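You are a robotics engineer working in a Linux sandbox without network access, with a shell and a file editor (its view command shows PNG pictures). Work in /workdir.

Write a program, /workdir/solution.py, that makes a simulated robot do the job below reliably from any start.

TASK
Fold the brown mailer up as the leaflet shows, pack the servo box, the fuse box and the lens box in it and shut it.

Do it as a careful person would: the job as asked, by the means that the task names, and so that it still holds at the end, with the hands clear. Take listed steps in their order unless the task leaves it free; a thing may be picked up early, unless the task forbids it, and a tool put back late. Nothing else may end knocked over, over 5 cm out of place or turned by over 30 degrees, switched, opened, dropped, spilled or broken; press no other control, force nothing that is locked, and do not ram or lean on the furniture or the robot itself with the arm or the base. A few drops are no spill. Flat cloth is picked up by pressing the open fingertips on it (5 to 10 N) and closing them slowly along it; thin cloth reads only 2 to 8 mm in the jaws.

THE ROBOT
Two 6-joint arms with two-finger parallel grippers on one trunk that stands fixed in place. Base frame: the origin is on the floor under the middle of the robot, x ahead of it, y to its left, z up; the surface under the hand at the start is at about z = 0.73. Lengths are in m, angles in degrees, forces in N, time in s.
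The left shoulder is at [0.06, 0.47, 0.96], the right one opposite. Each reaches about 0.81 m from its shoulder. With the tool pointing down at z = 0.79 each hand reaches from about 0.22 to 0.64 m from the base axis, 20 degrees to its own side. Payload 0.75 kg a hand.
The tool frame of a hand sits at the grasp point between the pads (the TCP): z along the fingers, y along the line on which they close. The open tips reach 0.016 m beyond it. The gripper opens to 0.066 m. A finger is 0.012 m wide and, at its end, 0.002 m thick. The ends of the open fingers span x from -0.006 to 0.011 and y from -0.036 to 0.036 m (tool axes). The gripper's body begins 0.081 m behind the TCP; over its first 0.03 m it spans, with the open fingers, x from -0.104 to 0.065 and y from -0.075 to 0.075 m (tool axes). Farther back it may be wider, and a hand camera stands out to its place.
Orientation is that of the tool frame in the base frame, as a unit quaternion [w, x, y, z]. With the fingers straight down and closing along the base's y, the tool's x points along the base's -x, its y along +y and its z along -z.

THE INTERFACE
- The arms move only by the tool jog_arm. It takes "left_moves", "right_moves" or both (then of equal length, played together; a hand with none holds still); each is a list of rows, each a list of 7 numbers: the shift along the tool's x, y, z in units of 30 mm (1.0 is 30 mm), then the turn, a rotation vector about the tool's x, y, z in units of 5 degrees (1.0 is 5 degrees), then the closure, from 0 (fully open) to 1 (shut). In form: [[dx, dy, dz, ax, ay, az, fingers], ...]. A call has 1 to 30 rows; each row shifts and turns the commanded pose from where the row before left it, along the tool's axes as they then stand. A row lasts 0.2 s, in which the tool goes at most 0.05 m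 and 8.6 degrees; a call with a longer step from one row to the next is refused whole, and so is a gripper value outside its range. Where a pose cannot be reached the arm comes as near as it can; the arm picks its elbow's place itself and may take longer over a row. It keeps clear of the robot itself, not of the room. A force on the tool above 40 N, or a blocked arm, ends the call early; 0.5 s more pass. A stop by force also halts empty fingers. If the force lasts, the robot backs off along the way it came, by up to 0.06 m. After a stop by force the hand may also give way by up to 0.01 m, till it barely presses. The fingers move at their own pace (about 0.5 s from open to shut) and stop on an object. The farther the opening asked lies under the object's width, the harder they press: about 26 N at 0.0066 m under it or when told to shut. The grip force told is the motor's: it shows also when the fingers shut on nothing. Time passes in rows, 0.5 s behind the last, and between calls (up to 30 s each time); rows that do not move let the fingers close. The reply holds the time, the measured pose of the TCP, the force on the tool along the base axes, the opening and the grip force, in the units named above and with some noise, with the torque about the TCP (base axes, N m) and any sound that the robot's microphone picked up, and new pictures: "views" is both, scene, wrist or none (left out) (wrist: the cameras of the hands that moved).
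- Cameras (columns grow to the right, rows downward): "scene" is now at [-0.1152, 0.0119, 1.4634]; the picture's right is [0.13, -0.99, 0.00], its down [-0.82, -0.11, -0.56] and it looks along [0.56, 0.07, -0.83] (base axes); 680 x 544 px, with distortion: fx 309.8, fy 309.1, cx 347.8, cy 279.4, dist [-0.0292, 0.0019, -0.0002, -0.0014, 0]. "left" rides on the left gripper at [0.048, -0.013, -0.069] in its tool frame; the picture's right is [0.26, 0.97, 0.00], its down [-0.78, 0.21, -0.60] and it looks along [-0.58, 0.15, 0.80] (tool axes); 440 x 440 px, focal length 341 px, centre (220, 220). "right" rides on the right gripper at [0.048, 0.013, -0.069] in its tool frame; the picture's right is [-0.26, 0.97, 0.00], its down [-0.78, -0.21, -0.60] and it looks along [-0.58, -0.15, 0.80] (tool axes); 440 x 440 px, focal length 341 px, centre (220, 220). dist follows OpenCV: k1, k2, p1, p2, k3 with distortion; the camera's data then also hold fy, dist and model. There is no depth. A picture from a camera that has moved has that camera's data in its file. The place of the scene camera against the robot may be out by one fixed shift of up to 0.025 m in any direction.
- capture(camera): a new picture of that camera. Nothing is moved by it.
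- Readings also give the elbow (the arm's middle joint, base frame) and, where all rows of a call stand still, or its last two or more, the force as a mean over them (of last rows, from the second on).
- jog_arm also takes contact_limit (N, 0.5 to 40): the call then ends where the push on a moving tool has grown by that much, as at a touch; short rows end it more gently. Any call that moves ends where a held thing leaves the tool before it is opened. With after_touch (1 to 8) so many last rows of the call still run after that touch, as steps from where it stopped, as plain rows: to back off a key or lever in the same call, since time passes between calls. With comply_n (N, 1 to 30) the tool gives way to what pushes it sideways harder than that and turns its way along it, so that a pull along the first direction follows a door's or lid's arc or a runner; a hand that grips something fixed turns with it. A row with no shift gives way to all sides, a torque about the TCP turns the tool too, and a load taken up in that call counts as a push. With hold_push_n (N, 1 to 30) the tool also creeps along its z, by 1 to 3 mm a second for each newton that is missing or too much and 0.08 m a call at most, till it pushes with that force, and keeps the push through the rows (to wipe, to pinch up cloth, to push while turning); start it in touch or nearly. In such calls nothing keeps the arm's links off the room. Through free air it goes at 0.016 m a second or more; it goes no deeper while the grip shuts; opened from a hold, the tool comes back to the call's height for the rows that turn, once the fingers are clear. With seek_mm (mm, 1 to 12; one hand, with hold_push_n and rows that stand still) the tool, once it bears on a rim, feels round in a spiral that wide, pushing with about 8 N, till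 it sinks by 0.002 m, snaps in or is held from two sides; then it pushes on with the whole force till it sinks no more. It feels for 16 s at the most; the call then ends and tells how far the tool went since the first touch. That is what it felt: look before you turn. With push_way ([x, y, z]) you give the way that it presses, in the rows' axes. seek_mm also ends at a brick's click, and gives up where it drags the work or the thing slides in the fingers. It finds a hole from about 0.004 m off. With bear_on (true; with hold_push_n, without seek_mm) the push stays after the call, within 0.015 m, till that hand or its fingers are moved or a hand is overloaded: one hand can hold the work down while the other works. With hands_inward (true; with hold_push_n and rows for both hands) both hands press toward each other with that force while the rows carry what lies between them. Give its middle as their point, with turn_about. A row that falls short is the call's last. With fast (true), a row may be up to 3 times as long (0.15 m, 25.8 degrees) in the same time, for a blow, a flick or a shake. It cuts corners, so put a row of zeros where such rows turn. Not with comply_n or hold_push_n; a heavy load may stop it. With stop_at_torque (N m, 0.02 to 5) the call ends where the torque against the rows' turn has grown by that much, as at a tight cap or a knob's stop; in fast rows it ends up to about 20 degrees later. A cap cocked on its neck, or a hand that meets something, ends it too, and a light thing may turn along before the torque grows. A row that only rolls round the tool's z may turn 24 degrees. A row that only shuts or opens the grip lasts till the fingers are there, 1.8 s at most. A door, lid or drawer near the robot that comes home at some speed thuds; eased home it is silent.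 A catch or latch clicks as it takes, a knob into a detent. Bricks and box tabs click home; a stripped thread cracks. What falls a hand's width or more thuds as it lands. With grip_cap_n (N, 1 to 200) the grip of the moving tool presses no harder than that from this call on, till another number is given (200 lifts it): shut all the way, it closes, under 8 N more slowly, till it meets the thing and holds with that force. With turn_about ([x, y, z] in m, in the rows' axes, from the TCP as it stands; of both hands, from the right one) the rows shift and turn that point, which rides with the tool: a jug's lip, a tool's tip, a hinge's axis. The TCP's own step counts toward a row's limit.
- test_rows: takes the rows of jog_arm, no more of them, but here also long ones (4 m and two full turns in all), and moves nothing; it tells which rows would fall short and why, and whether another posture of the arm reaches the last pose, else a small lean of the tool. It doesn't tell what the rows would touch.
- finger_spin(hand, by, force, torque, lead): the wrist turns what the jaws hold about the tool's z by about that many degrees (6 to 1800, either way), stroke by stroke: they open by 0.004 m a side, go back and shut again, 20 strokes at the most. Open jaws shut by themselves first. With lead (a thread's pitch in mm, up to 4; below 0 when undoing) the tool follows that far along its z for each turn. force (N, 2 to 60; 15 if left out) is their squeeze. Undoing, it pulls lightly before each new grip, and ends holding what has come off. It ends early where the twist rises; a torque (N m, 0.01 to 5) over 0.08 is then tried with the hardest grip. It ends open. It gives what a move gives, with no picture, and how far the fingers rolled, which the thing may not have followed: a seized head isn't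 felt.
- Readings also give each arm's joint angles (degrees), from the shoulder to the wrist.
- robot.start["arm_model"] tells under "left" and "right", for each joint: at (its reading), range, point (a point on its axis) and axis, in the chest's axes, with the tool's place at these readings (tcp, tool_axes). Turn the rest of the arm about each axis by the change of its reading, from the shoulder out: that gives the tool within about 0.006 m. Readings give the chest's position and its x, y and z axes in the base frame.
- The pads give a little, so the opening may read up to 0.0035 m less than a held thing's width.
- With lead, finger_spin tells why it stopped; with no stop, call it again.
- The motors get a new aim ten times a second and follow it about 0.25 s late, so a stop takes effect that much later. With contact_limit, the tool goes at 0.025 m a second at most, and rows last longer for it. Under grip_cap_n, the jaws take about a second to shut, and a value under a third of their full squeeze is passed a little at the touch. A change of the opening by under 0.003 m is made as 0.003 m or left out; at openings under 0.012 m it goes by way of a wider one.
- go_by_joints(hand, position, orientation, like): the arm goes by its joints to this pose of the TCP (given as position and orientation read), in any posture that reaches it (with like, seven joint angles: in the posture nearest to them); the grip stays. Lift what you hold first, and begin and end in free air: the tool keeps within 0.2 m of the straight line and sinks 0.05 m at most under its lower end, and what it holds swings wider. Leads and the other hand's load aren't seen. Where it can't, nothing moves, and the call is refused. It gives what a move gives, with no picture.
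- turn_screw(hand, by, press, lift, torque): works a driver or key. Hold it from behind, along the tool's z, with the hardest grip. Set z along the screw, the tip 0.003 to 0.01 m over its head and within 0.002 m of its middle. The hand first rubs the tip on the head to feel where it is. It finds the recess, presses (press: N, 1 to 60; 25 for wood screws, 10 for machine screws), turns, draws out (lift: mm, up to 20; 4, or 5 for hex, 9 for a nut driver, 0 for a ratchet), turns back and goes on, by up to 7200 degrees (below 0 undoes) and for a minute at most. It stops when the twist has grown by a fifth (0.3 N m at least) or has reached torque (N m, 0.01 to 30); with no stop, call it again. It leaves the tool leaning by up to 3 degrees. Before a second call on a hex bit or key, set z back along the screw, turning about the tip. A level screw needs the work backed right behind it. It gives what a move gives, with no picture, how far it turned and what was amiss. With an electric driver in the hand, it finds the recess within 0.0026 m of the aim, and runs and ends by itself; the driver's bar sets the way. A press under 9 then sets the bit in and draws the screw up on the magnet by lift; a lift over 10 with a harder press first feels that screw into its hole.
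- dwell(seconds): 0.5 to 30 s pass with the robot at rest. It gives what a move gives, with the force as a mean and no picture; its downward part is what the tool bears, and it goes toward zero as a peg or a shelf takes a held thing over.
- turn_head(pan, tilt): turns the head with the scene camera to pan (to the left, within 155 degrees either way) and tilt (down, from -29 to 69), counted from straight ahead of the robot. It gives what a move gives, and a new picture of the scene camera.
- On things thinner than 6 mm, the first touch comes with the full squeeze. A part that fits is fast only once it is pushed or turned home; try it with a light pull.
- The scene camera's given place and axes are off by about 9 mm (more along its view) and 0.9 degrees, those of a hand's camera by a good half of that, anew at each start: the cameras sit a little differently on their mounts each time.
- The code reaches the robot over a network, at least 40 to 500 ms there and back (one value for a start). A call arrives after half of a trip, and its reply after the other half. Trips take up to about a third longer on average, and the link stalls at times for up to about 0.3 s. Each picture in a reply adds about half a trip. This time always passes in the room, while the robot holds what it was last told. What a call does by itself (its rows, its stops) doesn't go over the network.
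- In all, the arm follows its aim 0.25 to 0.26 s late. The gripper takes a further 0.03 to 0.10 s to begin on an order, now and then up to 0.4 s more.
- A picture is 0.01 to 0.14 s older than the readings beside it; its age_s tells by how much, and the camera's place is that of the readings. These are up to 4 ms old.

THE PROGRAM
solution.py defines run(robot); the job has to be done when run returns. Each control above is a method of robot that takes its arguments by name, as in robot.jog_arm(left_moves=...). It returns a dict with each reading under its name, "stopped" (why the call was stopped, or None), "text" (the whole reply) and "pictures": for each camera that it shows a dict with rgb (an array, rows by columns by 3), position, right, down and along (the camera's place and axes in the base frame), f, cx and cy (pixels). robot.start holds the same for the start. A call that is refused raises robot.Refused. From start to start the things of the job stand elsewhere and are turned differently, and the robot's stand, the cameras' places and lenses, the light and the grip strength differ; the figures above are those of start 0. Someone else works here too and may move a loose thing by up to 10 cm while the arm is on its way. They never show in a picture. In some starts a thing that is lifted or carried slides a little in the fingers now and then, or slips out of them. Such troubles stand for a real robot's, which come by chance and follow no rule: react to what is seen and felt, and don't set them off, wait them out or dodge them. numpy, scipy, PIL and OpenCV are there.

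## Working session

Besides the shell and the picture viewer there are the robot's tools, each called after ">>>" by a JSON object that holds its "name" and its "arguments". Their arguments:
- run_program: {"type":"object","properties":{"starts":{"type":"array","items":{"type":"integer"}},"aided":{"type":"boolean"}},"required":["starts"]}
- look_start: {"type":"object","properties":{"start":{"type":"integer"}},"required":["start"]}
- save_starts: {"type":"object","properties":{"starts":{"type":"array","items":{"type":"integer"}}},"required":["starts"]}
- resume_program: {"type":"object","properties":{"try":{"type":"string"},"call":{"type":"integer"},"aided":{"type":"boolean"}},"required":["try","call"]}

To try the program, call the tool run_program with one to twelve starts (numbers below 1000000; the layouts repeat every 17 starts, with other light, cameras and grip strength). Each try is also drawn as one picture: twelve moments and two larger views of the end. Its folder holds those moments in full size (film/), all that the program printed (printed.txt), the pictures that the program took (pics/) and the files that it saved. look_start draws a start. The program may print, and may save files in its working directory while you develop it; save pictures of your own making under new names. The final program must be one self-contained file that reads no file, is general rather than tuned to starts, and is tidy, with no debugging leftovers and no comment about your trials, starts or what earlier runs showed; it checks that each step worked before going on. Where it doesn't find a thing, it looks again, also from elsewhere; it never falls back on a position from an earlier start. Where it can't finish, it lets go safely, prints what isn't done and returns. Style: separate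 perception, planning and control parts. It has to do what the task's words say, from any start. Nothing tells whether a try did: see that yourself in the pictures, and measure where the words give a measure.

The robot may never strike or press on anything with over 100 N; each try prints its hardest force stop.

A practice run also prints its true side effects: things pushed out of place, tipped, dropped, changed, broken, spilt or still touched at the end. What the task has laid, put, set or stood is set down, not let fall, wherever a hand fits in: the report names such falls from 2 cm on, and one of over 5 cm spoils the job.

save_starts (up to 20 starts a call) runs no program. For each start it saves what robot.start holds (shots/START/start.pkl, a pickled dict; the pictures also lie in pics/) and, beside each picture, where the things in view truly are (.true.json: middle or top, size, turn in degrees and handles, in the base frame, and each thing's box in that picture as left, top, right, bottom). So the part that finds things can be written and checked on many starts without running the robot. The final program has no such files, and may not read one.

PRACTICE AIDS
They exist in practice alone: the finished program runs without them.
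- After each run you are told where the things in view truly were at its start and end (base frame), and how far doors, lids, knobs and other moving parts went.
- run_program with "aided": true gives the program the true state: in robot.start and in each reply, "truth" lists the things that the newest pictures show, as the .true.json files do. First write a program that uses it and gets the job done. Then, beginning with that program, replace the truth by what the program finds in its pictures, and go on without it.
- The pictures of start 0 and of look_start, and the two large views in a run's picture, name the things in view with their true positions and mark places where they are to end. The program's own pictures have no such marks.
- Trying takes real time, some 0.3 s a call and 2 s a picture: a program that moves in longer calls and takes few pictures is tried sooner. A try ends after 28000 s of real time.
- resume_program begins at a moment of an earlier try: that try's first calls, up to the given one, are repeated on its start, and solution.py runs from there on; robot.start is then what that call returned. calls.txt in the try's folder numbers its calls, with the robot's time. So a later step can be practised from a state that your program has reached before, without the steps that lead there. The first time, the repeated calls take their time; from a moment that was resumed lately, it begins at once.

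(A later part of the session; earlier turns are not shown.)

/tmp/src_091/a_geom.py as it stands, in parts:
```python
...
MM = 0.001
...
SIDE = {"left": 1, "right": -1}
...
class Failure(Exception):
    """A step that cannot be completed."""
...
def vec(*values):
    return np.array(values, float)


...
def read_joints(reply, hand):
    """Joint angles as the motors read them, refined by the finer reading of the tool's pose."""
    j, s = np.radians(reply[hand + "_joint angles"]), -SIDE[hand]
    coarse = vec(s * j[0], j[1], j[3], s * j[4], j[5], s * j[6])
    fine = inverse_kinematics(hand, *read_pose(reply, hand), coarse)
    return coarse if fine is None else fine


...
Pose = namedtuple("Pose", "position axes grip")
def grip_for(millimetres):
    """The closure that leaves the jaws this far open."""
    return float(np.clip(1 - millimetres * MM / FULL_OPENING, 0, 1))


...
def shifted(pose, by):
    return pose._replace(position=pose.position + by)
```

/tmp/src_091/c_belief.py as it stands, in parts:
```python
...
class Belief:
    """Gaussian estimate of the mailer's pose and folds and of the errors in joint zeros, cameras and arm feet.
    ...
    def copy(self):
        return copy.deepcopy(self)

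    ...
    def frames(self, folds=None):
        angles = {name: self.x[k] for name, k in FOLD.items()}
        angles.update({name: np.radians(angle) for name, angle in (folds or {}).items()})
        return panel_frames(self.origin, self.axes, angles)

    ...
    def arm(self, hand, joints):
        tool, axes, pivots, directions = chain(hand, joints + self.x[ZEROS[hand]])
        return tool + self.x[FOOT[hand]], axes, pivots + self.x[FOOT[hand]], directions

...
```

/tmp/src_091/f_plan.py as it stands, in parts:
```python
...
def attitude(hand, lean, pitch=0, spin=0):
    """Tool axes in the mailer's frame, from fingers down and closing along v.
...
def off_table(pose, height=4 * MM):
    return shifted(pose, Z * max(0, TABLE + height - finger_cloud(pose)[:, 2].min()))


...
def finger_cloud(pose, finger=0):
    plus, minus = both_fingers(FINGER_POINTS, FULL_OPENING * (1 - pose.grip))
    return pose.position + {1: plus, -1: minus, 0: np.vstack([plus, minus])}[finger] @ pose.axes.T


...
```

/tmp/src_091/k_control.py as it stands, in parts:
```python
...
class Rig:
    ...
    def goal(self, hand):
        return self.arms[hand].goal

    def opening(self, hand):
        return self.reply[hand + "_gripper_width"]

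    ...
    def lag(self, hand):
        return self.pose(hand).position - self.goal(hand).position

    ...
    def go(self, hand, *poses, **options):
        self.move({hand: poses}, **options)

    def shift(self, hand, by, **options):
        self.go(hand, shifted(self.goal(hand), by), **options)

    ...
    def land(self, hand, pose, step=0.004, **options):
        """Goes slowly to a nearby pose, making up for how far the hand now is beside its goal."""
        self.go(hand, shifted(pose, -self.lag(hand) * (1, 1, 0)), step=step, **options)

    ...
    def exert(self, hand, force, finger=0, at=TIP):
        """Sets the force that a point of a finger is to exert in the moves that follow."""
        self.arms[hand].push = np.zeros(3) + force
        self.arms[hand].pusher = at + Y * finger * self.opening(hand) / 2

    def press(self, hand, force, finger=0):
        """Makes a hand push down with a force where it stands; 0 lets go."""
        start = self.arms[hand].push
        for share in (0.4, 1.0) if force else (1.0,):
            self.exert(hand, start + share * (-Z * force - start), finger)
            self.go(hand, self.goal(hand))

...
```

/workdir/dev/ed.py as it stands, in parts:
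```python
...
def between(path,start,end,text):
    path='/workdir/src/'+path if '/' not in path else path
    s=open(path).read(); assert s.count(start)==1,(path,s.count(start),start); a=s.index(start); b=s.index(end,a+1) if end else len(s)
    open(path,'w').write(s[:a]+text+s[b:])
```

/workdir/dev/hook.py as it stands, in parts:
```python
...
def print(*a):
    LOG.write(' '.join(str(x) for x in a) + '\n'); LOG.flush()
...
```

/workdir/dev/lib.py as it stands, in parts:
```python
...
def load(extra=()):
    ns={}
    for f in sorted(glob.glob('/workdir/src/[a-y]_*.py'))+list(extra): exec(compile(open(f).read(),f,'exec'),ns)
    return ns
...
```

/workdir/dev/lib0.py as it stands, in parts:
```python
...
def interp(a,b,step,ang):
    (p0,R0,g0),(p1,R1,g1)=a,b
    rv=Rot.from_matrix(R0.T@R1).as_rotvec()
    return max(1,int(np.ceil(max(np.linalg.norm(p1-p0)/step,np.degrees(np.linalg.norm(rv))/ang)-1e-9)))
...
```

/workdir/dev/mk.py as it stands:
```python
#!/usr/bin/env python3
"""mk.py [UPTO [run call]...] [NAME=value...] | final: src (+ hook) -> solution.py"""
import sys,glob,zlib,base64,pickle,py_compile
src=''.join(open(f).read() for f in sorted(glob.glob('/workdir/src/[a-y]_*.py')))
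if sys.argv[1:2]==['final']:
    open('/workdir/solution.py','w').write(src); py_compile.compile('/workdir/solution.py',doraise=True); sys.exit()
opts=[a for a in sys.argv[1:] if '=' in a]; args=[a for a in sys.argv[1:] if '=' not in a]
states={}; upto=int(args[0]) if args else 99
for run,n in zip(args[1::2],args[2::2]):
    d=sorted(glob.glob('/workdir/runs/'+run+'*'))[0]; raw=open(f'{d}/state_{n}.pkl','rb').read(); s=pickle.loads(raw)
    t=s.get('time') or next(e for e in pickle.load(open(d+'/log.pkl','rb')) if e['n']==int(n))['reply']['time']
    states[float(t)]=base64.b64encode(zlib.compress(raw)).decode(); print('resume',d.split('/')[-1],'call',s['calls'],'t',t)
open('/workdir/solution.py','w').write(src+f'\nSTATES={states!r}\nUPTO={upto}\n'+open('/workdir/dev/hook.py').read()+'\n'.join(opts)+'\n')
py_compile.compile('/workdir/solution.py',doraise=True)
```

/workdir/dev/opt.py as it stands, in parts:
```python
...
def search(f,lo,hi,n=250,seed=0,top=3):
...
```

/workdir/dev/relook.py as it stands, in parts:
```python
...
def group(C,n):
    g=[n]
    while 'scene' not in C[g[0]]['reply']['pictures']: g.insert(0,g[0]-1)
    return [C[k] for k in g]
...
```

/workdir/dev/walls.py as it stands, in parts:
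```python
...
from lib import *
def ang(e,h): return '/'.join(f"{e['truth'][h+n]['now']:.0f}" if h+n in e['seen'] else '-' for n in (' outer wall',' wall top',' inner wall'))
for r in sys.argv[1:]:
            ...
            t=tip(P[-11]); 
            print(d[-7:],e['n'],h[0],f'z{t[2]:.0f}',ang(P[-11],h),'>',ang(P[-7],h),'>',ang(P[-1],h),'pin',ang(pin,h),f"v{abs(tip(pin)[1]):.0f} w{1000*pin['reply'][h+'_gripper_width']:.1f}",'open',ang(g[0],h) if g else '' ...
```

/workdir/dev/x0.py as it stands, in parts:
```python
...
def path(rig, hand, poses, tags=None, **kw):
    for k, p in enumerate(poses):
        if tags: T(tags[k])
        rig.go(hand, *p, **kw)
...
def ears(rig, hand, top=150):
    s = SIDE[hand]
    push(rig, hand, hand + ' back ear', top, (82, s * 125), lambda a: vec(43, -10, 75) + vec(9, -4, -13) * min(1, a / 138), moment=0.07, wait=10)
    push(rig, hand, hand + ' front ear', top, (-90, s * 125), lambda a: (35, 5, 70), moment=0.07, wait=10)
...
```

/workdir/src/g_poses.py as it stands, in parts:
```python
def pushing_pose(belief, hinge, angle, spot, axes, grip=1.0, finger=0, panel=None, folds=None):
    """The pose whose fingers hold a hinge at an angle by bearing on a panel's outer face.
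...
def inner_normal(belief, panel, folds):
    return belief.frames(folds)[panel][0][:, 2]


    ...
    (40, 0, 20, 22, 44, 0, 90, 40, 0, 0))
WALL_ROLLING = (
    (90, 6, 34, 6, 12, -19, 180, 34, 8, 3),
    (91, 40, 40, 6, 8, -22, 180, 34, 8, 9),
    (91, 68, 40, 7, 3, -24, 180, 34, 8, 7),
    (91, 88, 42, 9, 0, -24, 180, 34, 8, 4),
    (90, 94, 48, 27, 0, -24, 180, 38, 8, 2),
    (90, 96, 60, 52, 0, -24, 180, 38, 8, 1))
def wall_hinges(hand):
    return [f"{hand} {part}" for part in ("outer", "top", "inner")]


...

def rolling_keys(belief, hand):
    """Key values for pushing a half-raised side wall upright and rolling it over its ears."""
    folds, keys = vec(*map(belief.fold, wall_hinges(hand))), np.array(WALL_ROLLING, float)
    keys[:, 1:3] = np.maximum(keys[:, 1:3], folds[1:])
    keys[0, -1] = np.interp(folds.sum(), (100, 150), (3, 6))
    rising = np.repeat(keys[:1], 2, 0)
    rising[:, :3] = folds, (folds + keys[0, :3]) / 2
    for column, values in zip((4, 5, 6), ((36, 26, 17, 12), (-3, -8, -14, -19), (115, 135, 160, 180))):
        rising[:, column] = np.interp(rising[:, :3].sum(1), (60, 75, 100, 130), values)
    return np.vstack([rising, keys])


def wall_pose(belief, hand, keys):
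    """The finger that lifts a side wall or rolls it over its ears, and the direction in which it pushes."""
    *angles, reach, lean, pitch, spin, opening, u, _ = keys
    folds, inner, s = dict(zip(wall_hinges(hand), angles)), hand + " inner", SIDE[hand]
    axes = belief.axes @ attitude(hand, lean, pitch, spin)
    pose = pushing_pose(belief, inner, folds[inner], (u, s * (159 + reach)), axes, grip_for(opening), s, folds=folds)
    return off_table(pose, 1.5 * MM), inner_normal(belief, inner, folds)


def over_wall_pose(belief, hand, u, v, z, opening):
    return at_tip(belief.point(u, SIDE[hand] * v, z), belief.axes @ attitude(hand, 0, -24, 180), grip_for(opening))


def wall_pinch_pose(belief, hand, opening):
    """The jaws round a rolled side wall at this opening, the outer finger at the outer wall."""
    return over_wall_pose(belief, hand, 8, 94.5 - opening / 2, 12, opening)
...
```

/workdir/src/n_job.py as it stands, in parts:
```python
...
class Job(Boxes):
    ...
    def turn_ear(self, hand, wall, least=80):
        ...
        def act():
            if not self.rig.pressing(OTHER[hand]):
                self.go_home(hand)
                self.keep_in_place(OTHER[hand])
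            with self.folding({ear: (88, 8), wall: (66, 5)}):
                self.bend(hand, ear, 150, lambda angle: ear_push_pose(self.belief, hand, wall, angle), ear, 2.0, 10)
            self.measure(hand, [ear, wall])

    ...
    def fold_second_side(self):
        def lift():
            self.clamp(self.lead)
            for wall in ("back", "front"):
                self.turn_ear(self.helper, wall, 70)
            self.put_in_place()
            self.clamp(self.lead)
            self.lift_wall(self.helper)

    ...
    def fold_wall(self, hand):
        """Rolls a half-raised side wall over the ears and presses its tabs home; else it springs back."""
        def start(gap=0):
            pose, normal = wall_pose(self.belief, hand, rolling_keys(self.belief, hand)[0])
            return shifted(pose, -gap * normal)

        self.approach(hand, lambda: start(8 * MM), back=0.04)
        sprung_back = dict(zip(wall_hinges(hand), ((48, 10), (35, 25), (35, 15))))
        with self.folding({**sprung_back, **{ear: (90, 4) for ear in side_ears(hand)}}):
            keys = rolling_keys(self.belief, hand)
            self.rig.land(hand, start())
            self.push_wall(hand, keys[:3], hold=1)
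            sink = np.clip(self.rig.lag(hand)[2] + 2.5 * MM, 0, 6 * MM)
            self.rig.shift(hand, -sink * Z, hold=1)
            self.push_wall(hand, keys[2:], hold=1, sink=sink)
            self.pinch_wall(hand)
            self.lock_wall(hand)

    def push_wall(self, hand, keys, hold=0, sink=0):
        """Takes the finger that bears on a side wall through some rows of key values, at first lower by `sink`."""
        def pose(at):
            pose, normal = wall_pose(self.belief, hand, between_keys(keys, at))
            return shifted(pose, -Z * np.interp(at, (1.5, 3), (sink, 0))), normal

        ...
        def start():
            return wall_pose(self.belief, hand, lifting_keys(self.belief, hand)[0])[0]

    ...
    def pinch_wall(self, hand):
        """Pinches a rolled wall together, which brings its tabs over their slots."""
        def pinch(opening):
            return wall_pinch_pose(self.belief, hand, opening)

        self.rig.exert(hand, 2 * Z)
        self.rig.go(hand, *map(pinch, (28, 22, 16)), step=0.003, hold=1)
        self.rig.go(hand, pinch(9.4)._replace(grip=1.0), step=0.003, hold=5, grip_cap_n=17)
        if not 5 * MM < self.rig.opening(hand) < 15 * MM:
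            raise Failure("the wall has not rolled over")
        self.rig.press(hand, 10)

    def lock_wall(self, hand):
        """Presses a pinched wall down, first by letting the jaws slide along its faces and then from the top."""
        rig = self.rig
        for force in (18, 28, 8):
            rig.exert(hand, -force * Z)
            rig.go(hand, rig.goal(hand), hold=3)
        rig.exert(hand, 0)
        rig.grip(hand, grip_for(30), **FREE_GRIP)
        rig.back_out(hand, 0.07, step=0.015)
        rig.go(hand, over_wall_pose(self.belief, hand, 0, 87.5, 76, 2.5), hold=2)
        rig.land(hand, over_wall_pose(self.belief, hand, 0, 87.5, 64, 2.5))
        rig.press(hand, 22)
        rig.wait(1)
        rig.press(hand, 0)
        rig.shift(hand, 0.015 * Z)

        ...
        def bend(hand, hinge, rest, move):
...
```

```bash
cd /workdir; export OMP_NUM_THREADS=1; F='s/lock_side\///; s/fold_wall\///; s/ lfe=[0-9]*//; s/ lbe=[0-9]*//; s/ rfe=[0-9]*//; s/ rbe=[0-9]*//; s/ f=[0-9]* b=[0-9]*//; s/ ro=90.*//; s/lift\/lift_wall\///'; dev/S 092_start12 | grep -A3 "other side" | cut -c1-150;  dev/L 092_start12 540 622 200 | grep -E "lift_wall|While" | grep -v -E "LOOK|travel" | sed "$F" | cut -c1-110 | head -42; cat > /tmp/t3.py <<'X'
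import sys,re,glob
for d in sorted(glob.glob('/workdir/runs/09[12]*')):
    T=[l for l in open(d+'/log.txt') if l.startswith('#') and 'LOOK' not in l]; out=[]
    for i,l in enumerate(T):
        if 'fold_wall/land' in l and 'push_wall' in T[i+1] and not re.search(r'[lr]t=[3-9]\d [lr]i=[4-9]',l.replace('rt=8','x').replace('lt=8','x').replace('t=9','x').replace('t=79','x')):
            out.append(' '.join(re.search(r' e\S+,(\S+) ',T[k]).group(1) for k in range(i-1,i+7)))
    print(d[-11:],' | '.join(out[:2]))
X
python3 /tmp/t3.py
```

```text
== 537 t=1292 STEP fold and lock the other side wall M374,-28,0 f=88 li=28 rfe=90 ro=90 rt=84 ri=95
== 537 t=1292 lock the left wall M374,-28,0 f=88 li=28 rfe=90 ro=90 rt=84 ri=95
While trying to lock the left wall: the wall has not come up.
== 583 t=1391 lock the left wall M374,-28,0 li=47 ro=90 rt=83
--
RESULT STOPPED in fold and lock the other side wall: could not lock the left wall t=2037 cpu=379 M375,-31,-1 lt=34 ro=90 rt=80 ri=99
#550 approach l:-13,225,10 e-1,1,2 F-3,3,4 w39.8/0 | M374,-27,0 li=28
#551 lift/lift_wall l:-13,210,8 e-1,0,1 F-3,3,3 w39.8/0 | M374,-27,0 li=28
#552 push_wall l:-14,205,22 e-2,-0,1 F4,-1,-5 w39.8/0 | M374,-27,0 lo=3 li=32
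#553 push_wall l:-15,198,34 e-3,-1,1 F1,0,-4 w40.0/0 | M374,-28,0 lo=4 lt=4 li=38
#554 push_wall l:-15,190,44 e-3,-1,2 F2,0,-1 w39.8/0 | M374,-28,0,t1 lo=8 lt=5 li=40
#555 push_wall l:-15,183,50 e-3,-1,0 F-0,1,2 w39.8/0 | M374,-28,0,t1 lo=11 lt=6 li=43
#556 push_wall l:-18,179,42 e-2,0,-0 F-3,4,4 w39.8/0 | M374,-28,0,t1 lo=11 lt=6 li=43
#557 push_wall l:-20,172,33 e-0,0,-1 F-3,2,3 w39.8/0 | M374,-28,0,t1 lo=12 lt=6 li=43
#558 push_wall l:-23,169,39 e-3,-0,-0 F-0,3,-7 w39.8/0 | M374,-28,0,t1 lo=16 lt=6 li=43
#559 push_wall l:-22,164,45 e-2,-2,0 F-0,2,-6 w39.8/0 | M374,-28,0,t1 lo=22 lt=6 li=43
#560 push_wall l:-21,154,59 e-1,-1,0 F-1,4,-5 w39.8/0 | M374,-28,0,t1 lo=25 lt=11 li=57
#561 push_wall l:-22,138,72 e-2,-3,1 F-1,2,-4 w39.8/0 | M374,-28,0 lo=25 lt=13 li=75
#562 push_wall l:-22,112,82 e-2,-0,-1 F-3,4,2 w39.8/0 | M374,-28,0,t1 lo=34 lt=11 li=86
#563 push_wall l:-22,81,84 e-2,0,-1 F-5,7,2 w39.8/0 | M374,-28,0 lo=51 lt=10 li=91
#564 push_wall l:-23,101,88 e-3,-3,1 F5,-5,-2 w39.8/0 | M374,-28,0 lo=39 lt=9 li=86
#565 push_wall l:-23,125,86 e-3,-2,4 F5,-4,-2 w39.8/0 | M374,-28,0 lo=26 lt=8 li=82
#566 push_wall l:-22,144,75 e-2,-1,2 F0,-0,4 w39.8/0 | M374,-28,0 lo=12 lt=7 li=82
#567 push_wall l:-22,159,62 e-2,-3,3 F-1,-0,7 w39.4/0 | M374,-28,0 lt=5 li=83
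#568 retire l:-21,190,108 e-1,0,1 F3,-3,-4 w39.8/0 | M374,-28,0 lo=12 li=47
While trying to lock the left wall: the wall has not come up.
#596 approach l:-12,204,51 e0,-1,-1 F-2,2,3 w39.8/0 | M374,-29,0 lo=12 li=47
#597 lift/lift_wall l:-12,190,51 e-0,0,-0 F-4,2,2 w39.8/0 | M374,-29,0 lo=12 li=47
#598 push_wall l:-13,184,56 e-1,-1,1 F-3,2,3 w39.8/0 | M374,-29,0 lo=14 li=47
#599 push_wall l:-15,178,59 e-3,-2,1 F-3,2,3 w39.8/0 | M374,-29,0 lo=18 li=47
#600 push_wall l:-15,178,58 e-3,-2,1 F1,-1,2 w39.8/0 | M374,-29,0 lo=18 li=48
#601 push_wall l:-15,176,58 e-2,-2,1 F2,-1,3 w39.8/0 | M374,-29,0 lo=19 li=48
#602 push_wall l:-20,172,46 e-4,-1,-1 F-2,2,3 w39.8/0 | M374,-29,0 lo=18 li=48
#603 push_wall l:-23,169,36 e-3,-0,-1 F-3,3,4 w39.8/0 | M374,-29,0 lo=18 li=48
#604 push_wall l:-23,162,43 e-2,-2,1 F-1,2,-5 w39.8/0 | M374,-29,0 lo=24 li=48
#605 push_wall l:-23,158,49 e-3,-2,1 F-0,2,-4 w39.8/0 | M374,-29,0 lo=29 li=49
#606 push_wall l:-24,146,62 e-4,-2,1 F-1,1,-4 w39.8/0 | M374,-29,0 lo=35 lt=4 li=63
#607 push_wall l:-23,132,72 e-3,-2,0 F0,2,-4 w39.8/0 | M374,-29,0 lo=39 lt=6 li=73
#608 push_wall l:-23,106,79 e-3,1,-2 F-4,6,2 w39.8/0 | M374,-29,0 lo=54 lt=7 li=76
#609 push_wall l:-23,79,78 e-3,2,-2 F-4,6,4 w39.8/0 | M374,-29,0 lo=74 lt=8 li=80
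#610 push_wall l:-23,100,86 e-3,-1,1 F5,-5,-2 w39.8/0 | M374,-29,0 lo=62 lt=5 li=66
#611 push_wall l:-22,125,83 e-2,-2,1 F5,-5,-3 w39.8/0 | M374,-29,0 lo=47 lt=5 li=64
#612 push_wall l:-22,144,73 e-1,-1,0 F2,-2,2 w39.8/0 | M374,-29,0 lo=42 lt=2 li=52
#613 push_wall l:-21,163,58 e-1,1,0 F1,-1,3 w39.8/0 | M374,-29,0 lo=35 li=48
#614 retire l:-20,191,107 e-0,1,-0 F5,-3,-4 w39.8/0 | M374,-29,0 li=48
/091_start0 2 1 4 4 2 1 0 -1 | -2 -3 1 1 -1 -2 -3 -5
/091_start1 0 -0 2 2 1 0 -1 -2 | 1 -1 3 3 1 -1 -1 -3
091_start10 0 -1 2 2 1 -0 -1 -2 | 0 -2 2 1 0 -1 -2 -4
091_start12 1 2 3 3 2 0 -1 -2 | 0 -3 3 2 1 -0 -1 -2
091_start13 1 -1 3 1 1 0 -0 -1 | -1 -1 2 2 1 -0 -1 -2
091_start14 -2 -3 -1 0 -2 -3 -3 -5 | 1 1 3 2 1 -0 -1 -2
091_start16 -0 0 2 3 1 -0 -0 -1 | 0 -1 3 3 1 -1 -2 -4
/091_start2 3 2 6 5 4 2 1 1
/091_start3 -1 -4 0 -0 -2 -4 -4 -5 | 1 0 -6 -6 -7 -8 -8 -8
/091_start5 3 1 3 2 1 -1 -2 -1 | -1 -2 2 2 -0 -2 -3 -4
/091_start7 -0 -1 3 2 0 -1 -1 -2 | 1 -1 3 2 1 -1 -1 -3
/091_start8 1 -0 3 1 1 -1 -1 -2 | -3 -3 3 2 -0 -1 -2 -3
092_start11 0 -2 1 0 0 0 1 -1 | 2 1 4 3 1 -1 0 -1
092_start12 2 1 4 4 2 1 3 1 | -0 -1 2 0 -1 -2 -2 -2
092_start13 6 3 5 5 4 3 6 4
092_start15 1 -1 2 3 -0 -1 -0 -2
092_start16 2 0 3 4 2 -0 1 -0 | 1 -0 4 3 1 -2 -1 -3
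092_start18 1 -0 2 2 0 -0 1 -1
/092_start2 1 -1 1 2 0 -1 -0 -1 | -0 -2 2 1 -0 -1 -0 -1
/092_start3 -0 -2 2 1 0 -1 0 -1 | 1 -0 3 1 -0 -2 -1 -2
/092_start4 1 -2 3 3 1 -0 1 1 | 0 -1 3 1 0 -1 1 -0
/092_start6 -1 -2 2 3 1 -0 1 0
/092_start7 -2 -4 1 1 -0 -2 -1 -2 | -1 -1 2 1 -0 -1 0 -1
/092_start9 -3 -3 -1 -1 -2 -3 -3 -4 | 1 -1 1 1 -0 -1 -1 -1
```

```bash
cd /workdir; export OMP_NUM_THREADS=1; cat > dev/lifts.py <<'X'
"""One line for each lift of a wall."""
import sys; sys.path.insert(0,'/workdir/dev')
from lib import *
for r in sys.argv[1:]:
  for d in sorted(glob.glob('/workdir/runs/'+r+'*')):
    L=[e for e in pickle.load(open(d+'/log.pkl','rb')) if e['name']!='capture']
    for i,e in enumerate(L):
        if e['tag'].endswith('lift_wall/push_wall') and not L[i-1]['tag'].endswith('lift_wall/push_wall'):
            h=next(iter(e['arms'])); k=i
            while L[k]['tag'].endswith('lift_wall/push_wall'): k+=1
            T=lambda q,n: q['truth'][n]['now']; M=lambda q: vec(*q['truth']['brown mailer']['centre'])*1000
            Q=L[i-1:k]
            print(d[-7:],e['n'],h[0],f"b{T(e,'back wall'):.0f} ears {T(e,h+' front ear'):.0f},{T(e,h+' back ear'):.0f} tilt{max(q['truth']['brown mailer']['tilt'] for q in Q):.1f} dM{SIDE[h]*(M(Q[-1])-M(Q[0]))[1]:.0f}",
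                  ' '.join(f"{T(q,h+' outer wall'):.0f}/{T(q,h+' inner wall'):.0f}" for q in Q[:13:2]),'end',f"{T(L[k],h+' outer wall'):.0f}/{T(L[k],h+' inner wall'):.0f}")
X
python3 dev/lifts.py 092 | cut -c1-150;  python3 dev/lifts.py 091_start1 | cut -c1-150
```

```text
start11 477 l b64 ears 94,86 tilt0.0 dM-1 0/27 5/36 11/42 12/41 23/40 46/40 86/44 end 41/28
start11 571 r b88 ears 96,85 tilt1.0 dM-1 1/16 4/33 11/34 12/33 23/29 50/26 90/28 end 44/19
start12 452 r b65 ears 96,90 tilt0.0 dM-0 0/26 6/35 12/42 13/42 23/42 46/42 84/43 end 40/28
start12 552 l b88 ears 92,77 tilt1.0 dM-1 0/28 4/38 11/43 12/43 22/43 25/75 51/91 end 12/47
start12 598 l b88 ears 92,84 tilt0.0 dM0 12/47 18/47 19/48 18/48 29/49 39/73 74/80 end 35/48
start13 400 r b64 ears 93,86 tilt0.0 dM-0 0/25 8/34 13/42 15/42 24/42 45/42 84/41 end 40/26
start15 403 l b62 ears 95,88 tilt0.0 dM-2 0/16 3/34 14/36 16/32 26/31 50/31 90/28 end 42/20
start16 431 r b63 ears 94,88 tilt0.0 dM-0 0/26 5/36 11/41 13/41 23/40 46/40 87/39 end 41/28
start16 529 l b88 ears 96,88 tilt1.0 dM-2 -0/17 2/34 11/34 12/33 23/29 48/29 90/26 end 43/20
start18 396 r b63 ears 95,89 tilt0.0 dM-2 -0/17 4/33 13/35 14/32 26/30 49/30 91/26 end 43/20
_start2 467 r b62 ears 96,89 tilt0.0 dM-0 0/26 6/36 11/42 13/42 22/41 46/41 84/44 end 40/28
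_start2 567 l b88 ears 95,88 tilt1.0 dM-1 -0/17 2/36 13/35 12/34 22/31 48/29 90/27 end 44/21
_start3 397 l b65 ears 95,86 tilt0.0 dM-2 0/15 3/35 14/35 17/31 28/30 50/29 90/28 end 43/19
_start3 526 r b88 ears 97,87 tilt1.0 dM-2 -0/20 5/33 13/34 13/33 24/29 49/28 90/29 end 44/20
_start4 451 l b64 ears 94,90 tilt0.0 dM0 0/26 6/36 12/42 13/42 22/42 45/42 83/44 end 39/28
_start4 549 r b88 ears 91,81 tilt1.0 dM-1 -0/15 2/35 12/35 13/33 24/30 49/30 90/27 end 43/20
_start6 409 l b63 ears 95,88 tilt0.0 dM-1 0/17 3/34 14/35 15/32 26/30 49/30 91/27 end 43/20
_start7 459 r b62 ears 93,88 tilt0.0 dM-1 0/19 6/32 13/36 16/33 26/31 49/31 89/30 end 42/20
_start7 570 l b88 ears 98,88 tilt1.0 dM-1 -0/16 2/34 12/35 13/34 24/30 48/30 90/28 end 43/20
_start9 473 l b64 ears 97,88 tilt0.0 dM0 0/23 5/33 11/38 13/37 22/36 47/36 89/33 end 42/24
_start9 568 r b88 ears 99,89 tilt2.0 dM-0 0/24 6/34 10/41 11/39 20/38 45/38 88/37 end 42/27
_start1 406 r b64 ears 96,85 tilt0.0 dM-9 0/17 -0/37 -0/39 -0/28 13/39 40/38 82/34 end 38/22
_start1 534 l b88 ears 98,89 tilt0.0 dM-2 -0/20 0/38 8/34 8/34 22/31 50/30 90/28 end 43/20
start10 415 r b63 ears 96,89 tilt0.0 dM-1 0/27 0/43 5/40 5/42 18/43 46/43 86/42 end 41/29
start10 514 l b88 ears 96,88 tilt0.0 dM-9 -0/15 -0/35 -0/38 -0/26 13/39 39/38 83/32 end 40/22
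start12 415 r b64 ears 96,87 tilt0.0 dM-7 0/17 -0/37 -0/39 7/33 17/35 45/32 86/29 end 41/20
start12 511 l b88 ears 98,87 tilt1.0 dM-1 0/19 0/38 8/33 8/34 20/32 49/29 90/28 end 43/20
start13 385 r b64 ears 95,86 tilt0.0 dM-8 0/18 -0/38 -0/40 -0/30 14/39 40/38 82/33 end 39/22
start13 482 l b88 ears 96,88 tilt0.0 dM-9 -0/16 -0/35 -0/39 -0/27 14/38 40/38 83/33 end 39/22
start14 417 l b64 ears 96,89 tilt0.0 dM-2 0/19 0/36 7/33 7/34 20/33 50/30 91/27 end 44/20
start14 511 r b88 ears 98,89 tilt1.0 dM-1 -0/19 0/37 8/32 7/33 21/31 49/29 90/27 end 44/20
start16 401 r b63 ears 96,87 tilt0.0 dM-1 0/18 0/36 7/32 7/33 18/34 47/31 89/28 end 42/20
start16 521 l b88 ears 100,87 tilt0.0 dM-9 -0/16 -0/35 -0/37 -0/26 13/39 40/37 84/32 end 39/21
```

```bash
cd /workdir; export OMP_NUM_THREADS=1; cat > /tmp/t4.py <<'X'
import sys; sys.path.insert(0,'/workdir/dev')
from lib import *
import matplotlib; matplotlib.use('Agg')
X
python3 /tmp/t4.py 2>&1 | tail -1; cat > /tmp/t4.py <<'X'
import sys; sys.path.insert(0,'/workdir/dev')
from lib import *
def draw(run,calls,h):
    L={e['n']:e for e in pickle.load(open(glob.glob('/workdir/runs/'+run)[0]+'/log.pkl','rb'))}; tiles=[]
    for n in calls:
        e=L[n]; b=Belief(); b.x=e['x'].copy(); T=e['truth']; s=SIDE[h]
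        folds={h+' outer':T[h+' outer wall']['now'],h+' top':T[h+' wall top']['now'],h+' inner':T[h+' inner wall']['now']}
        im=np.full((300,220,3),255,np.uint8); px=lambda p:(int((abs(p[1])-68)*5),int((92-p[2])*5))
        loc=lambda P:(P-b.origin)@b.axes*1000
        fr=b.frames(folds); dv=0
        piv=loc(vec(*T[h+' outer wall']['pivot'])); dv=abs(piv[1])-93
        for name,(a,c) in zip(folds,((93,152.3),(152.3,159),(159,216))):
            R,t=fr[name]; P=loc(np.array([(0,s*a,0),(0,s*c,0),(0,s*c,3),(0,s*a,3)])*MM@R.T+t); P[:,1]+=s*dv
            cv2.fillPoly(im,[np.array([px(p) for p in P])],(90,150,200))
        p,a=b.arm(h,read_joints(e['reply'],h))[:2]; F=loc(finger_cloud(Pose(p,a,1-e['reply'][h+'_gripper_width']/0.066)))
        for q in F[F[:,2]<95]: cv2.circle(im,px(q),1,(0,0,0),-1)
        for z in (60,65,70): cv2.line(im,(0,(92-z)*5),(12,(92-z)*5),(0,0,255))
        cv2.putText(im,f"{n} "+'/'.join(f'{v:.0f}' for v in folds.values()),(4,292),0,0.45,(255,0,0)); tiles.append(im)
    return np.hstack(tiles)
cv2.imwrite('/tmp/roll.png',np.vstack([draw('091_start3',range(443,449),'left'),draw('092_start13',range(448,454),'right'),draw('092_start12',range(625,631),'left')]))
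X
python3 /tmp/t4.py
```

```text
ModuleNotFoundError: No module named 'matplotlib'
```

View /tmp/roll.png

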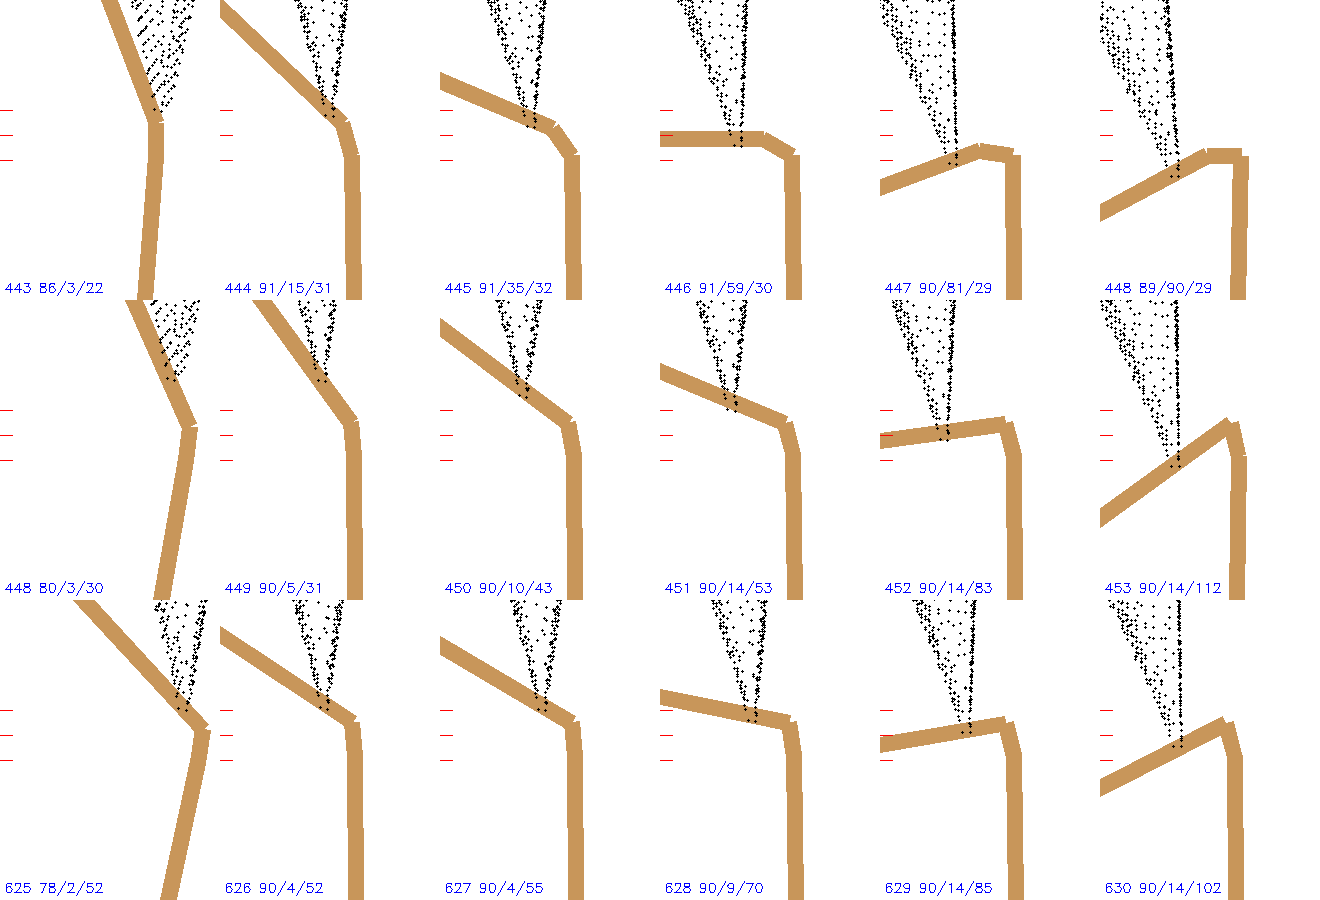

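```bash
cd /workdir; export OMP_NUM_THREADS=1; dev/E <<'X'
between('g_poses.py','WALL_ROLLING = (','    (90, 94, 48, 27,',
'''WALL_ROLLING = (
    (90, 6, 34, 1, 12, -19, 180, 34, 8, 3),
    (91, 40, 38, 1, 8, -22, 180, 34, 8, 9),
    (91, 68, 38, 3, 3, -24, 180, 34, 8, 7),
    (91, 88, 42, 7, 0, -24, 180, 34, 8, 4),
''')
between('g_poses.py','def rolling_keys(','def over_wall_pose(',
'''def rolling_keys(belief, hand):
    """Key values for pushing a half-raised side wall upright and rolling it over its ears.

    A wall that is curled already is pushed by its outer panel and then by its top strip.
    """
    folds, keys = vec(*map(belief.fold, wall_hinges(hand))), np.array(WALL_ROLLING, float)
    keys[:4, 1:3] = np.maximum(keys[:4, 1:3], folds[1:])
    if folds[1:].sum() > 70:
        keys[:4, 3] = -11, -2, -1, -1
    rising = np.repeat(keys[:1], 2, 0)
    rising[:, :3] = folds, (folds + keys[0, :3]) / 2
    slope = rising[:, 0] + np.minimum(rising[:, 1:3].sum(1), 35)
    for column, values in zip((4, 5, 6), ((36, 26, 17, 12), (-3, -8, -14, -19), (115, 135, 160, 180))):
        rising[:, column] = np.interp(slope, (60, 75, 100, 130), values)
    return np.vstack([rising, keys])


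def wall_pose(belief, hand, keys):
    """The finger that lifts a side wall or rolls it over its ears, and the direction in which it pushes."""
    *angles, reach, lean, pitch, spin, opening, u, _ = keys
    folds, s = dict(zip(wall_hinges(hand), angles)), SIDE[hand]
    panel, axes = wall_hinges(hand)[np.searchsorted((-6.7, 0), reach)], belief.axes @ attitude(hand, lean, pitch, spin)
    pose = pushing_pose(belief, panel, folds[panel], (u, s * (159 + reach)), axes, grip_for(opening), s, folds=folds)
    return off_table(pose, 1.5 * MM), inner_normal(belief, panel, folds)


''')
sub('n_job.py','''            keys = rolling_keys(self.belief, hand)
            self.rig.land(hand, start())
            self.push_wall(hand, keys[:3], hold=1)
            sink = np.clip(self.rig.lag(hand)[2] + 2.5 * MM, 0, 6 * MM)
            self.rig.shift(hand, -sink * Z, hold=1)
            self.push_wall(hand, keys[2:], hold=1, sink=sink)
''','''            sink = np.clip(0.7 * self.rig.lag(hand)[2], -2 * MM, 5 * MM)
            self.rig.land(hand, shifted(start(), -sink * Z))
            self.push_wall(hand, rolling_keys(self.belief, hand), hold=1, sink=sink)
''','np.interp(at, (1.5, 3), (sink, 0))','np.interp(at, (3.5, 5), (sink, 0))',
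'''        self.rig.go(hand, *map(pinch, (28, 22, 16)), step=0.003, hold=1)
        self.rig.go(hand, pinch(9.4)._replace(grip=1.0), step=0.003, hold=5, grip_cap_n=17)
        if not 5 * MM < self.rig.opening(hand) < 15 * MM:
            raise Failure("the wall has not rolled over")
        self.rig.press(hand, 10)
''','''        self.rig.go(hand, *map(pinch, (28, 22)), step=0.003)
        self.rig.go(hand, pinch(18)._replace(grip=1.0), hold=1)
        self.rig.go(hand, pinch(9.4)._replace(grip=1.0), step=0.003, hold=3)
        for pull in (3, 6):
            if self.rig.opening(hand) > 10.5 * MM:
                self.rig.exert(hand, pull * (Z + SIDE[hand] * self.belief.axes @ Y))
                self.rig.go(hand, self.rig.goal(hand), hold=5)
        if not 5 * MM < self.rig.opening(hand) < 12 * MM:
            raise Failure("the wall has not rolled over")
        self.rig.press(hand, 10)
''','''            rig.go(hand, rig.goal(hand), hold=3)
        rig.exert(hand, 0)
''','''            rig.go(hand, rig.goal(hand), hold=3, grip_cap_n=17)
        rig.exert(hand, 0)
''','''self.bend(hand, ear, 150, lambda''','''self.bend(hand, ear, 150 if wall == "front" else 157, lambda''',
'''self.turn_ear(self.helper, wall, 70)''','''self.turn_ear(self.helper, wall, 82)''')
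X
for s in 6 13 12; do dev/S 092_start$s | grep "lock the" | cut -c1-140 | head -5; done
```

```text
== 394 t=913 lock the left wall M377,13,-2 f=68 b=63 lfe=95 lbe=88 li=18 rfe=96
While trying to lock the left wall: the wall has not rolled over.
== 488 t=1165 lock the left wall M372,10,-1 lo=51 lt=57 li=51 ri=24
While trying to lock the left wall: a move was cut short (stopped in row 4 (left hand): the force on the tool passed its limit at 40 N (the 
== 542 t=1298 lock the left wall M373,10,0 lo=52 lt=55 li=51 ri=24
== 385 t=867 lock the right wall M380,-31,0 f=69 b=64 lfe=98 lbe=88 rfe=93 rbe=86 ri=25
While trying to lock the right wall: the wall's tabs have not caught.
== 498 t=1148 lock the right wall M375,-26,-1 li=18 ro=47 rt=33 ri=80
While trying to lock the right wall: a move was cut short (stopped in row 4 (right hand): the force on the tool passed its limit at 40 N (th
== 553 t=1296 lock the right wall M377,-25,-1 li=18 ro=52 rt=33 ri=80
== 436 t=1070 lock the right wall M377,-31,1 f=67 b=65 lfe=98 li=28 rfe=96 rbe=90 ri=26
== 537 t=1292 STEP fold and lock the other side wall M374,-28,0 f=88 li=28 rfe=90 ro=90 rt=84 ri=95
== 537 t=1292 lock the left wall M374,-28,0 f=88 li=28 rfe=90 ro=90 rt=84 ri=95
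While trying to lock the left wall: the wall has not come up.
== 583 t=1391 lock the left wall M374,-28,0 li=47 ro=90 rt=83
```

```bash
cd /workdir; export OMP_NUM_THREADS=1; python3 dev/mk.py 7 092_start6 488 092_start13 498 RETRIES=2
```

```text
resume 092_start6 call 488 t 1164.9
resume 092_start13 call 498 t 1148.5
```

>>> {"name": "resume_program", "arguments": {"try": "092_start6", "call": 488, "aided": true}}

```text
start 6: the program ran to its end; ended at 1436 s after 104 calls; force stops 2, the hardest at 40 N; side effects: none; picture: runs/093_start6/film.png
truly, at the start (base frame, m): brown mailer middle [0.344, 0.061, 0.731], turned -100.0 degrees; servo box middle [0.464, -0.163, 0.739], turned 73.0 degrees; brown mailer inside top [0.348, 0.061, 0.733], turned -100.0 degrees; fuse box middle [0.3, 0.353, 0.739], turned -173.0 degrees; lens box middle [0.423, 0.326, 0.739], turned 26.0 degrees; measuring glass middle [0.405, 0.43, 0.763], turned -70.0 degrees; brown mailer right outer wall middle [0.322, -0.06, 0.731], turned to -0.0 degrees (shut 90.0, open 0.0); brown mailer right front ear middle [0.241, -0.037, 0.731], turned to -0.0 degrees (shut 90.0, open 0.0); brown mailer right wall top middle [0.317, -0.092, 0.731], turned to 0.0 degrees (shut 90.0, open 0.0); brown mailer right inner wall middle [0.311, -0.124, 0.731], turned to 0.0 degrees (shut 90.0, open 0.0); hopper cover middle [0.3, 0.495, 0.742], turned -90.0 degrees; brown mailer left inner wall middle [0.377, 0.247, 0.731], turned to 0.0 degrees (shut 90.0, open 0.0); brown mailer right back ear middle [0.407, -0.067, 0.731], turned to 0.0 degrees (shut 90.0, open 0.0); brown mailer left wall top middle [0.371, 0.215, 0.731], turned to 0.0 degrees (shut 90.0, open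 0.0); brown mailer front wall middle [0.26, 0.076, 0.731], turned to 0.0 degrees (shut 90.0, open 0.0); glass cradle middle [0.51, 0.435, 0.742], turned -90.0 degrees
truly, at the end (base frame, m): brown mailer middle [0.404, -0.032, 0.731], turned -97.0 degrees; servo box middle [0.484, -0.182, 0.739], turned 0.0 degrees; brown mailer inside top [0.408, -0.032, 0.733], turned -97.0 degrees; fuse box middle [0.3, 0.353, 0.739], turned -173.0 degrees; lens box middle [0.423, 0.326, 0.739], turned 26.0 degrees; measuring glass middle [0.405, 0.43, 0.763], turned -70.0 degrees; hopper cover middle [0.3, 0.495, 0.742], turned -90.0 degrees; brown mailer right inner wall middle [0.382, -0.216, 0.744], turned to 24.3 degrees (shut 90.0, open 0.0); clamp knob middle [0.28, 0.615, 0.741], turned -90.0 degrees; swing arm middle [0.359, 0.612, 0.741], turned -96.0 degrees; glass cradle middle [0.51, 0.435, 0.742], turned -90.0 degrees; brown mailer right wall top middle [0.386, -0.187, 0.732], turned to -0.2 degrees (shut 90.0, open 0.0); brown mailer right lid wing middle [0.465, -0.144, 0.845], turned to 1.5 degrees (shut 90.0, open 0.0); brown mailer right outer wall middle [0.39, -0.154, 0.732], turned to 0.4 degrees (shut 90.0, open 0.0); brown mailer right front ear middle [0.358, -0.114, 0.763], turned to 96.3 degrees (shut 90.0, open 0.0); brown mailer right back ear middle [0.43, -0.127, 0.763], turned to 86.8 degrees (shut 90.0, open 0.0)
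truly, parts that move: brown mailer right outer wall turns from 90 (shut) to 0 (open) degrees: -0 at the start, -2.4 to 2.4 on the way, 0.4 at the end; brown mailer right front ear turns from 90 (shut) to 0 (open) degrees: -0 at the start, -3.7 to 161.2 on the way, 96.3 at the end; brown mailer right wall top turns from 90 (shut) to 0 (open) degrees: 0 at the start, -1.1 to 2.1 on the way, -0.2 at the end; brown mailer right inner wall turns from 90 (shut) to 0 (open) degrees: 0 at the start, 0 to 62.1 on the way, 24.3 at the end; brown mailer left inner wall turns from 90 (shut) to 0 (open) degrees: 0 at the start, 0 to 97.1 on the way, 50.7 at the end; brown mailer right back ear turns from 90 (shut) to 0 (open) degrees: 0 at the start, -4.4 to 147.1 on the way, 86.8 at the end; brown mailer left wall top turns from 90 (shut) to 0 (open) degrees: 0 at the start, -0.5 to 98.2 on the way, 56.5 at the end; brown mailer front wall turns from 90 (shut) to 0 (open) degrees: 0 at the start, 0 to 137.4 on the way, 81.7 at the end
STOPPED in fold and lock one side wall: lock the left wall
```

>>> {"name": "resume_program", "arguments": {"try": "092_start13", "call": 498, "aided": true}}

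```text
start 13: the program ran to its end; ended at 1441 s after 105 calls; force stops 2, the hardest at 40 N; side effects: none; picture: runs/094_start13/film.png
truly, at the start (base frame, m): brown mailer middle [0.256, 0.061, 0.731], turned -86.0 degrees; servo box middle [0.302, -0.264, 0.739], turned -111.0 degrees; brown mailer inside top [0.26, 0.061, 0.733], turned -86.0 degrees; fuse box middle [0.25, 0.341, 0.739], turned 63.0 degrees; lens box middle [0.479, 0.257, 0.739], turned -28.0 degrees; brown mailer right outer wall middle [0.264, -0.062, 0.731], turned to -0.0 degrees (shut 90.0, open 0.0); brown mailer right wall top middle [0.266, -0.095, 0.731], turned to 0.0 degrees (shut 90.0, open 0.0); brown mailer right back ear middle [0.348, -0.048, 0.731], turned to 0.0 degrees (shut 90.0, open 0.0); brown mailer right inner wall middle [0.268, -0.127, 0.731], turned to 0.0 degrees (shut 90.0, open 0.0); brown mailer back wall middle [0.342, 0.066, 0.731], turned to -0.0 degrees (shut 90.0, open 0.0); brown mailer right lid wing middle [0.434, -0.032, 0.731], turned to 0.0 degrees (shut 90.0, open 0.0); brown mailer left back ear middle [0.334, 0.181, 0.731], turned to 0.0 degrees (shut 90.0, open 0.0); brown mailer lid middle [0.426, 0.072, 0.731], turned to -0.0 degrees (shut 90.0, open 0.0); measuring glass middle [0.355, 0.38, 0.763], turned -70.0 degrees; brown mailer left inner wall middle [0.244, 0.249, 0.731], turned to 0.0 degrees (shut 90.0, open 0.0); brown mailer left wall top middle [0.246, 0.216, 0.731], turned to 0.0 degrees (shut 90.0, open 0.0)
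truly, at the end (base frame, m): brown mailer middle [0.396, 0.006, 0.731], turned -88.0 degrees; servo box middle [0.523, -0.257, 0.739], turned -90.0 degrees; brown mailer inside top [0.4, 0.006, 0.733], turned -88.0 degrees; fuse box middle [0.25, 0.341, 0.739], turned 63.0 degrees; lens box middle [0.479, 0.257, 0.739], turned -28.0 degrees; measuring glass middle [0.355, 0.38, 0.763], turned -70.0 degrees; hopper cover middle [0.25, 0.445, 0.742], turned -90.0 degrees; clamp knob middle [0.23, 0.565, 0.741], turned -90.0 degrees; swing arm middle [0.309, 0.562, 0.741], turned -96.0 degrees; glass cradle middle [0.46, 0.385, 0.742], turned -90.0 degrees; stand base middle [0.44, 0.555, 0.741], turned -90.0 degrees; brown mailer left inner wall middle [0.388, 0.192, 0.741], turned to 17.7 degrees (shut 90.0, open 0.0); brown mailer left wall top middle [0.389, 0.161, 0.732], turned to 0.0 degrees (shut 90.0, open 0.0); brown mailer right wall top middle [0.401, -0.124, 0.781], turned to 32.9 degrees (shut 90.0, open 0.0); brown mailer left lid wing middle [0.466, 0.112, 0.845], turned to 1.4 degrees (shut 90.0, open 0.0); brown mailer right inner wall middle [0.4, -0.097, 0.793], turned to 78.8 degrees (shut 90.0, open 0.0)
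truly, parts that move: brown mailer right outer wall turns from 90 (shut) to 0 (open) degrees: -0 at the start, -1 to 90.7 on the way, 51.9 at the end; brown mailer right wall top turns from 90 (shut) to 0 (open) degrees: 0 at the start, -1.3 to 60.9 on the way, 32.9 at the end; brown mailer right back ear turns from 90 (shut) to 0 (open) degrees: 0 at the start, -4.3 to 145.5 on the way, 86.4 at the end; brown mailer right inner wall turns from 90 (shut) to 0 (open) degrees: 0 at the start, 0 to 140.2 on the way, 78.8 at the end; brown mailer back wall turns from 90 (shut) to 0 (open) degrees: -0 at the start, -0.1 to 137.6 on the way, 80.4 at the end; brown mailer right lid wing turns from 90 (shut) to 0 (open) degrees: 0 at the start, -23.9 to 41.2 on the way, 1.6 at the end; brown mailer left back ear turns from 90 (shut) to 0 (open) degrees: 0 at the start, -4.3 to 147.4 on the way, 87.6 at the end; brown mailer lid turns from 90 (shut) to 0 (open) degrees: -0 at the start, -0.5 to 13 on the way, 1 at the end
STOPPED in fold and lock one side wall: lock the right wall
```

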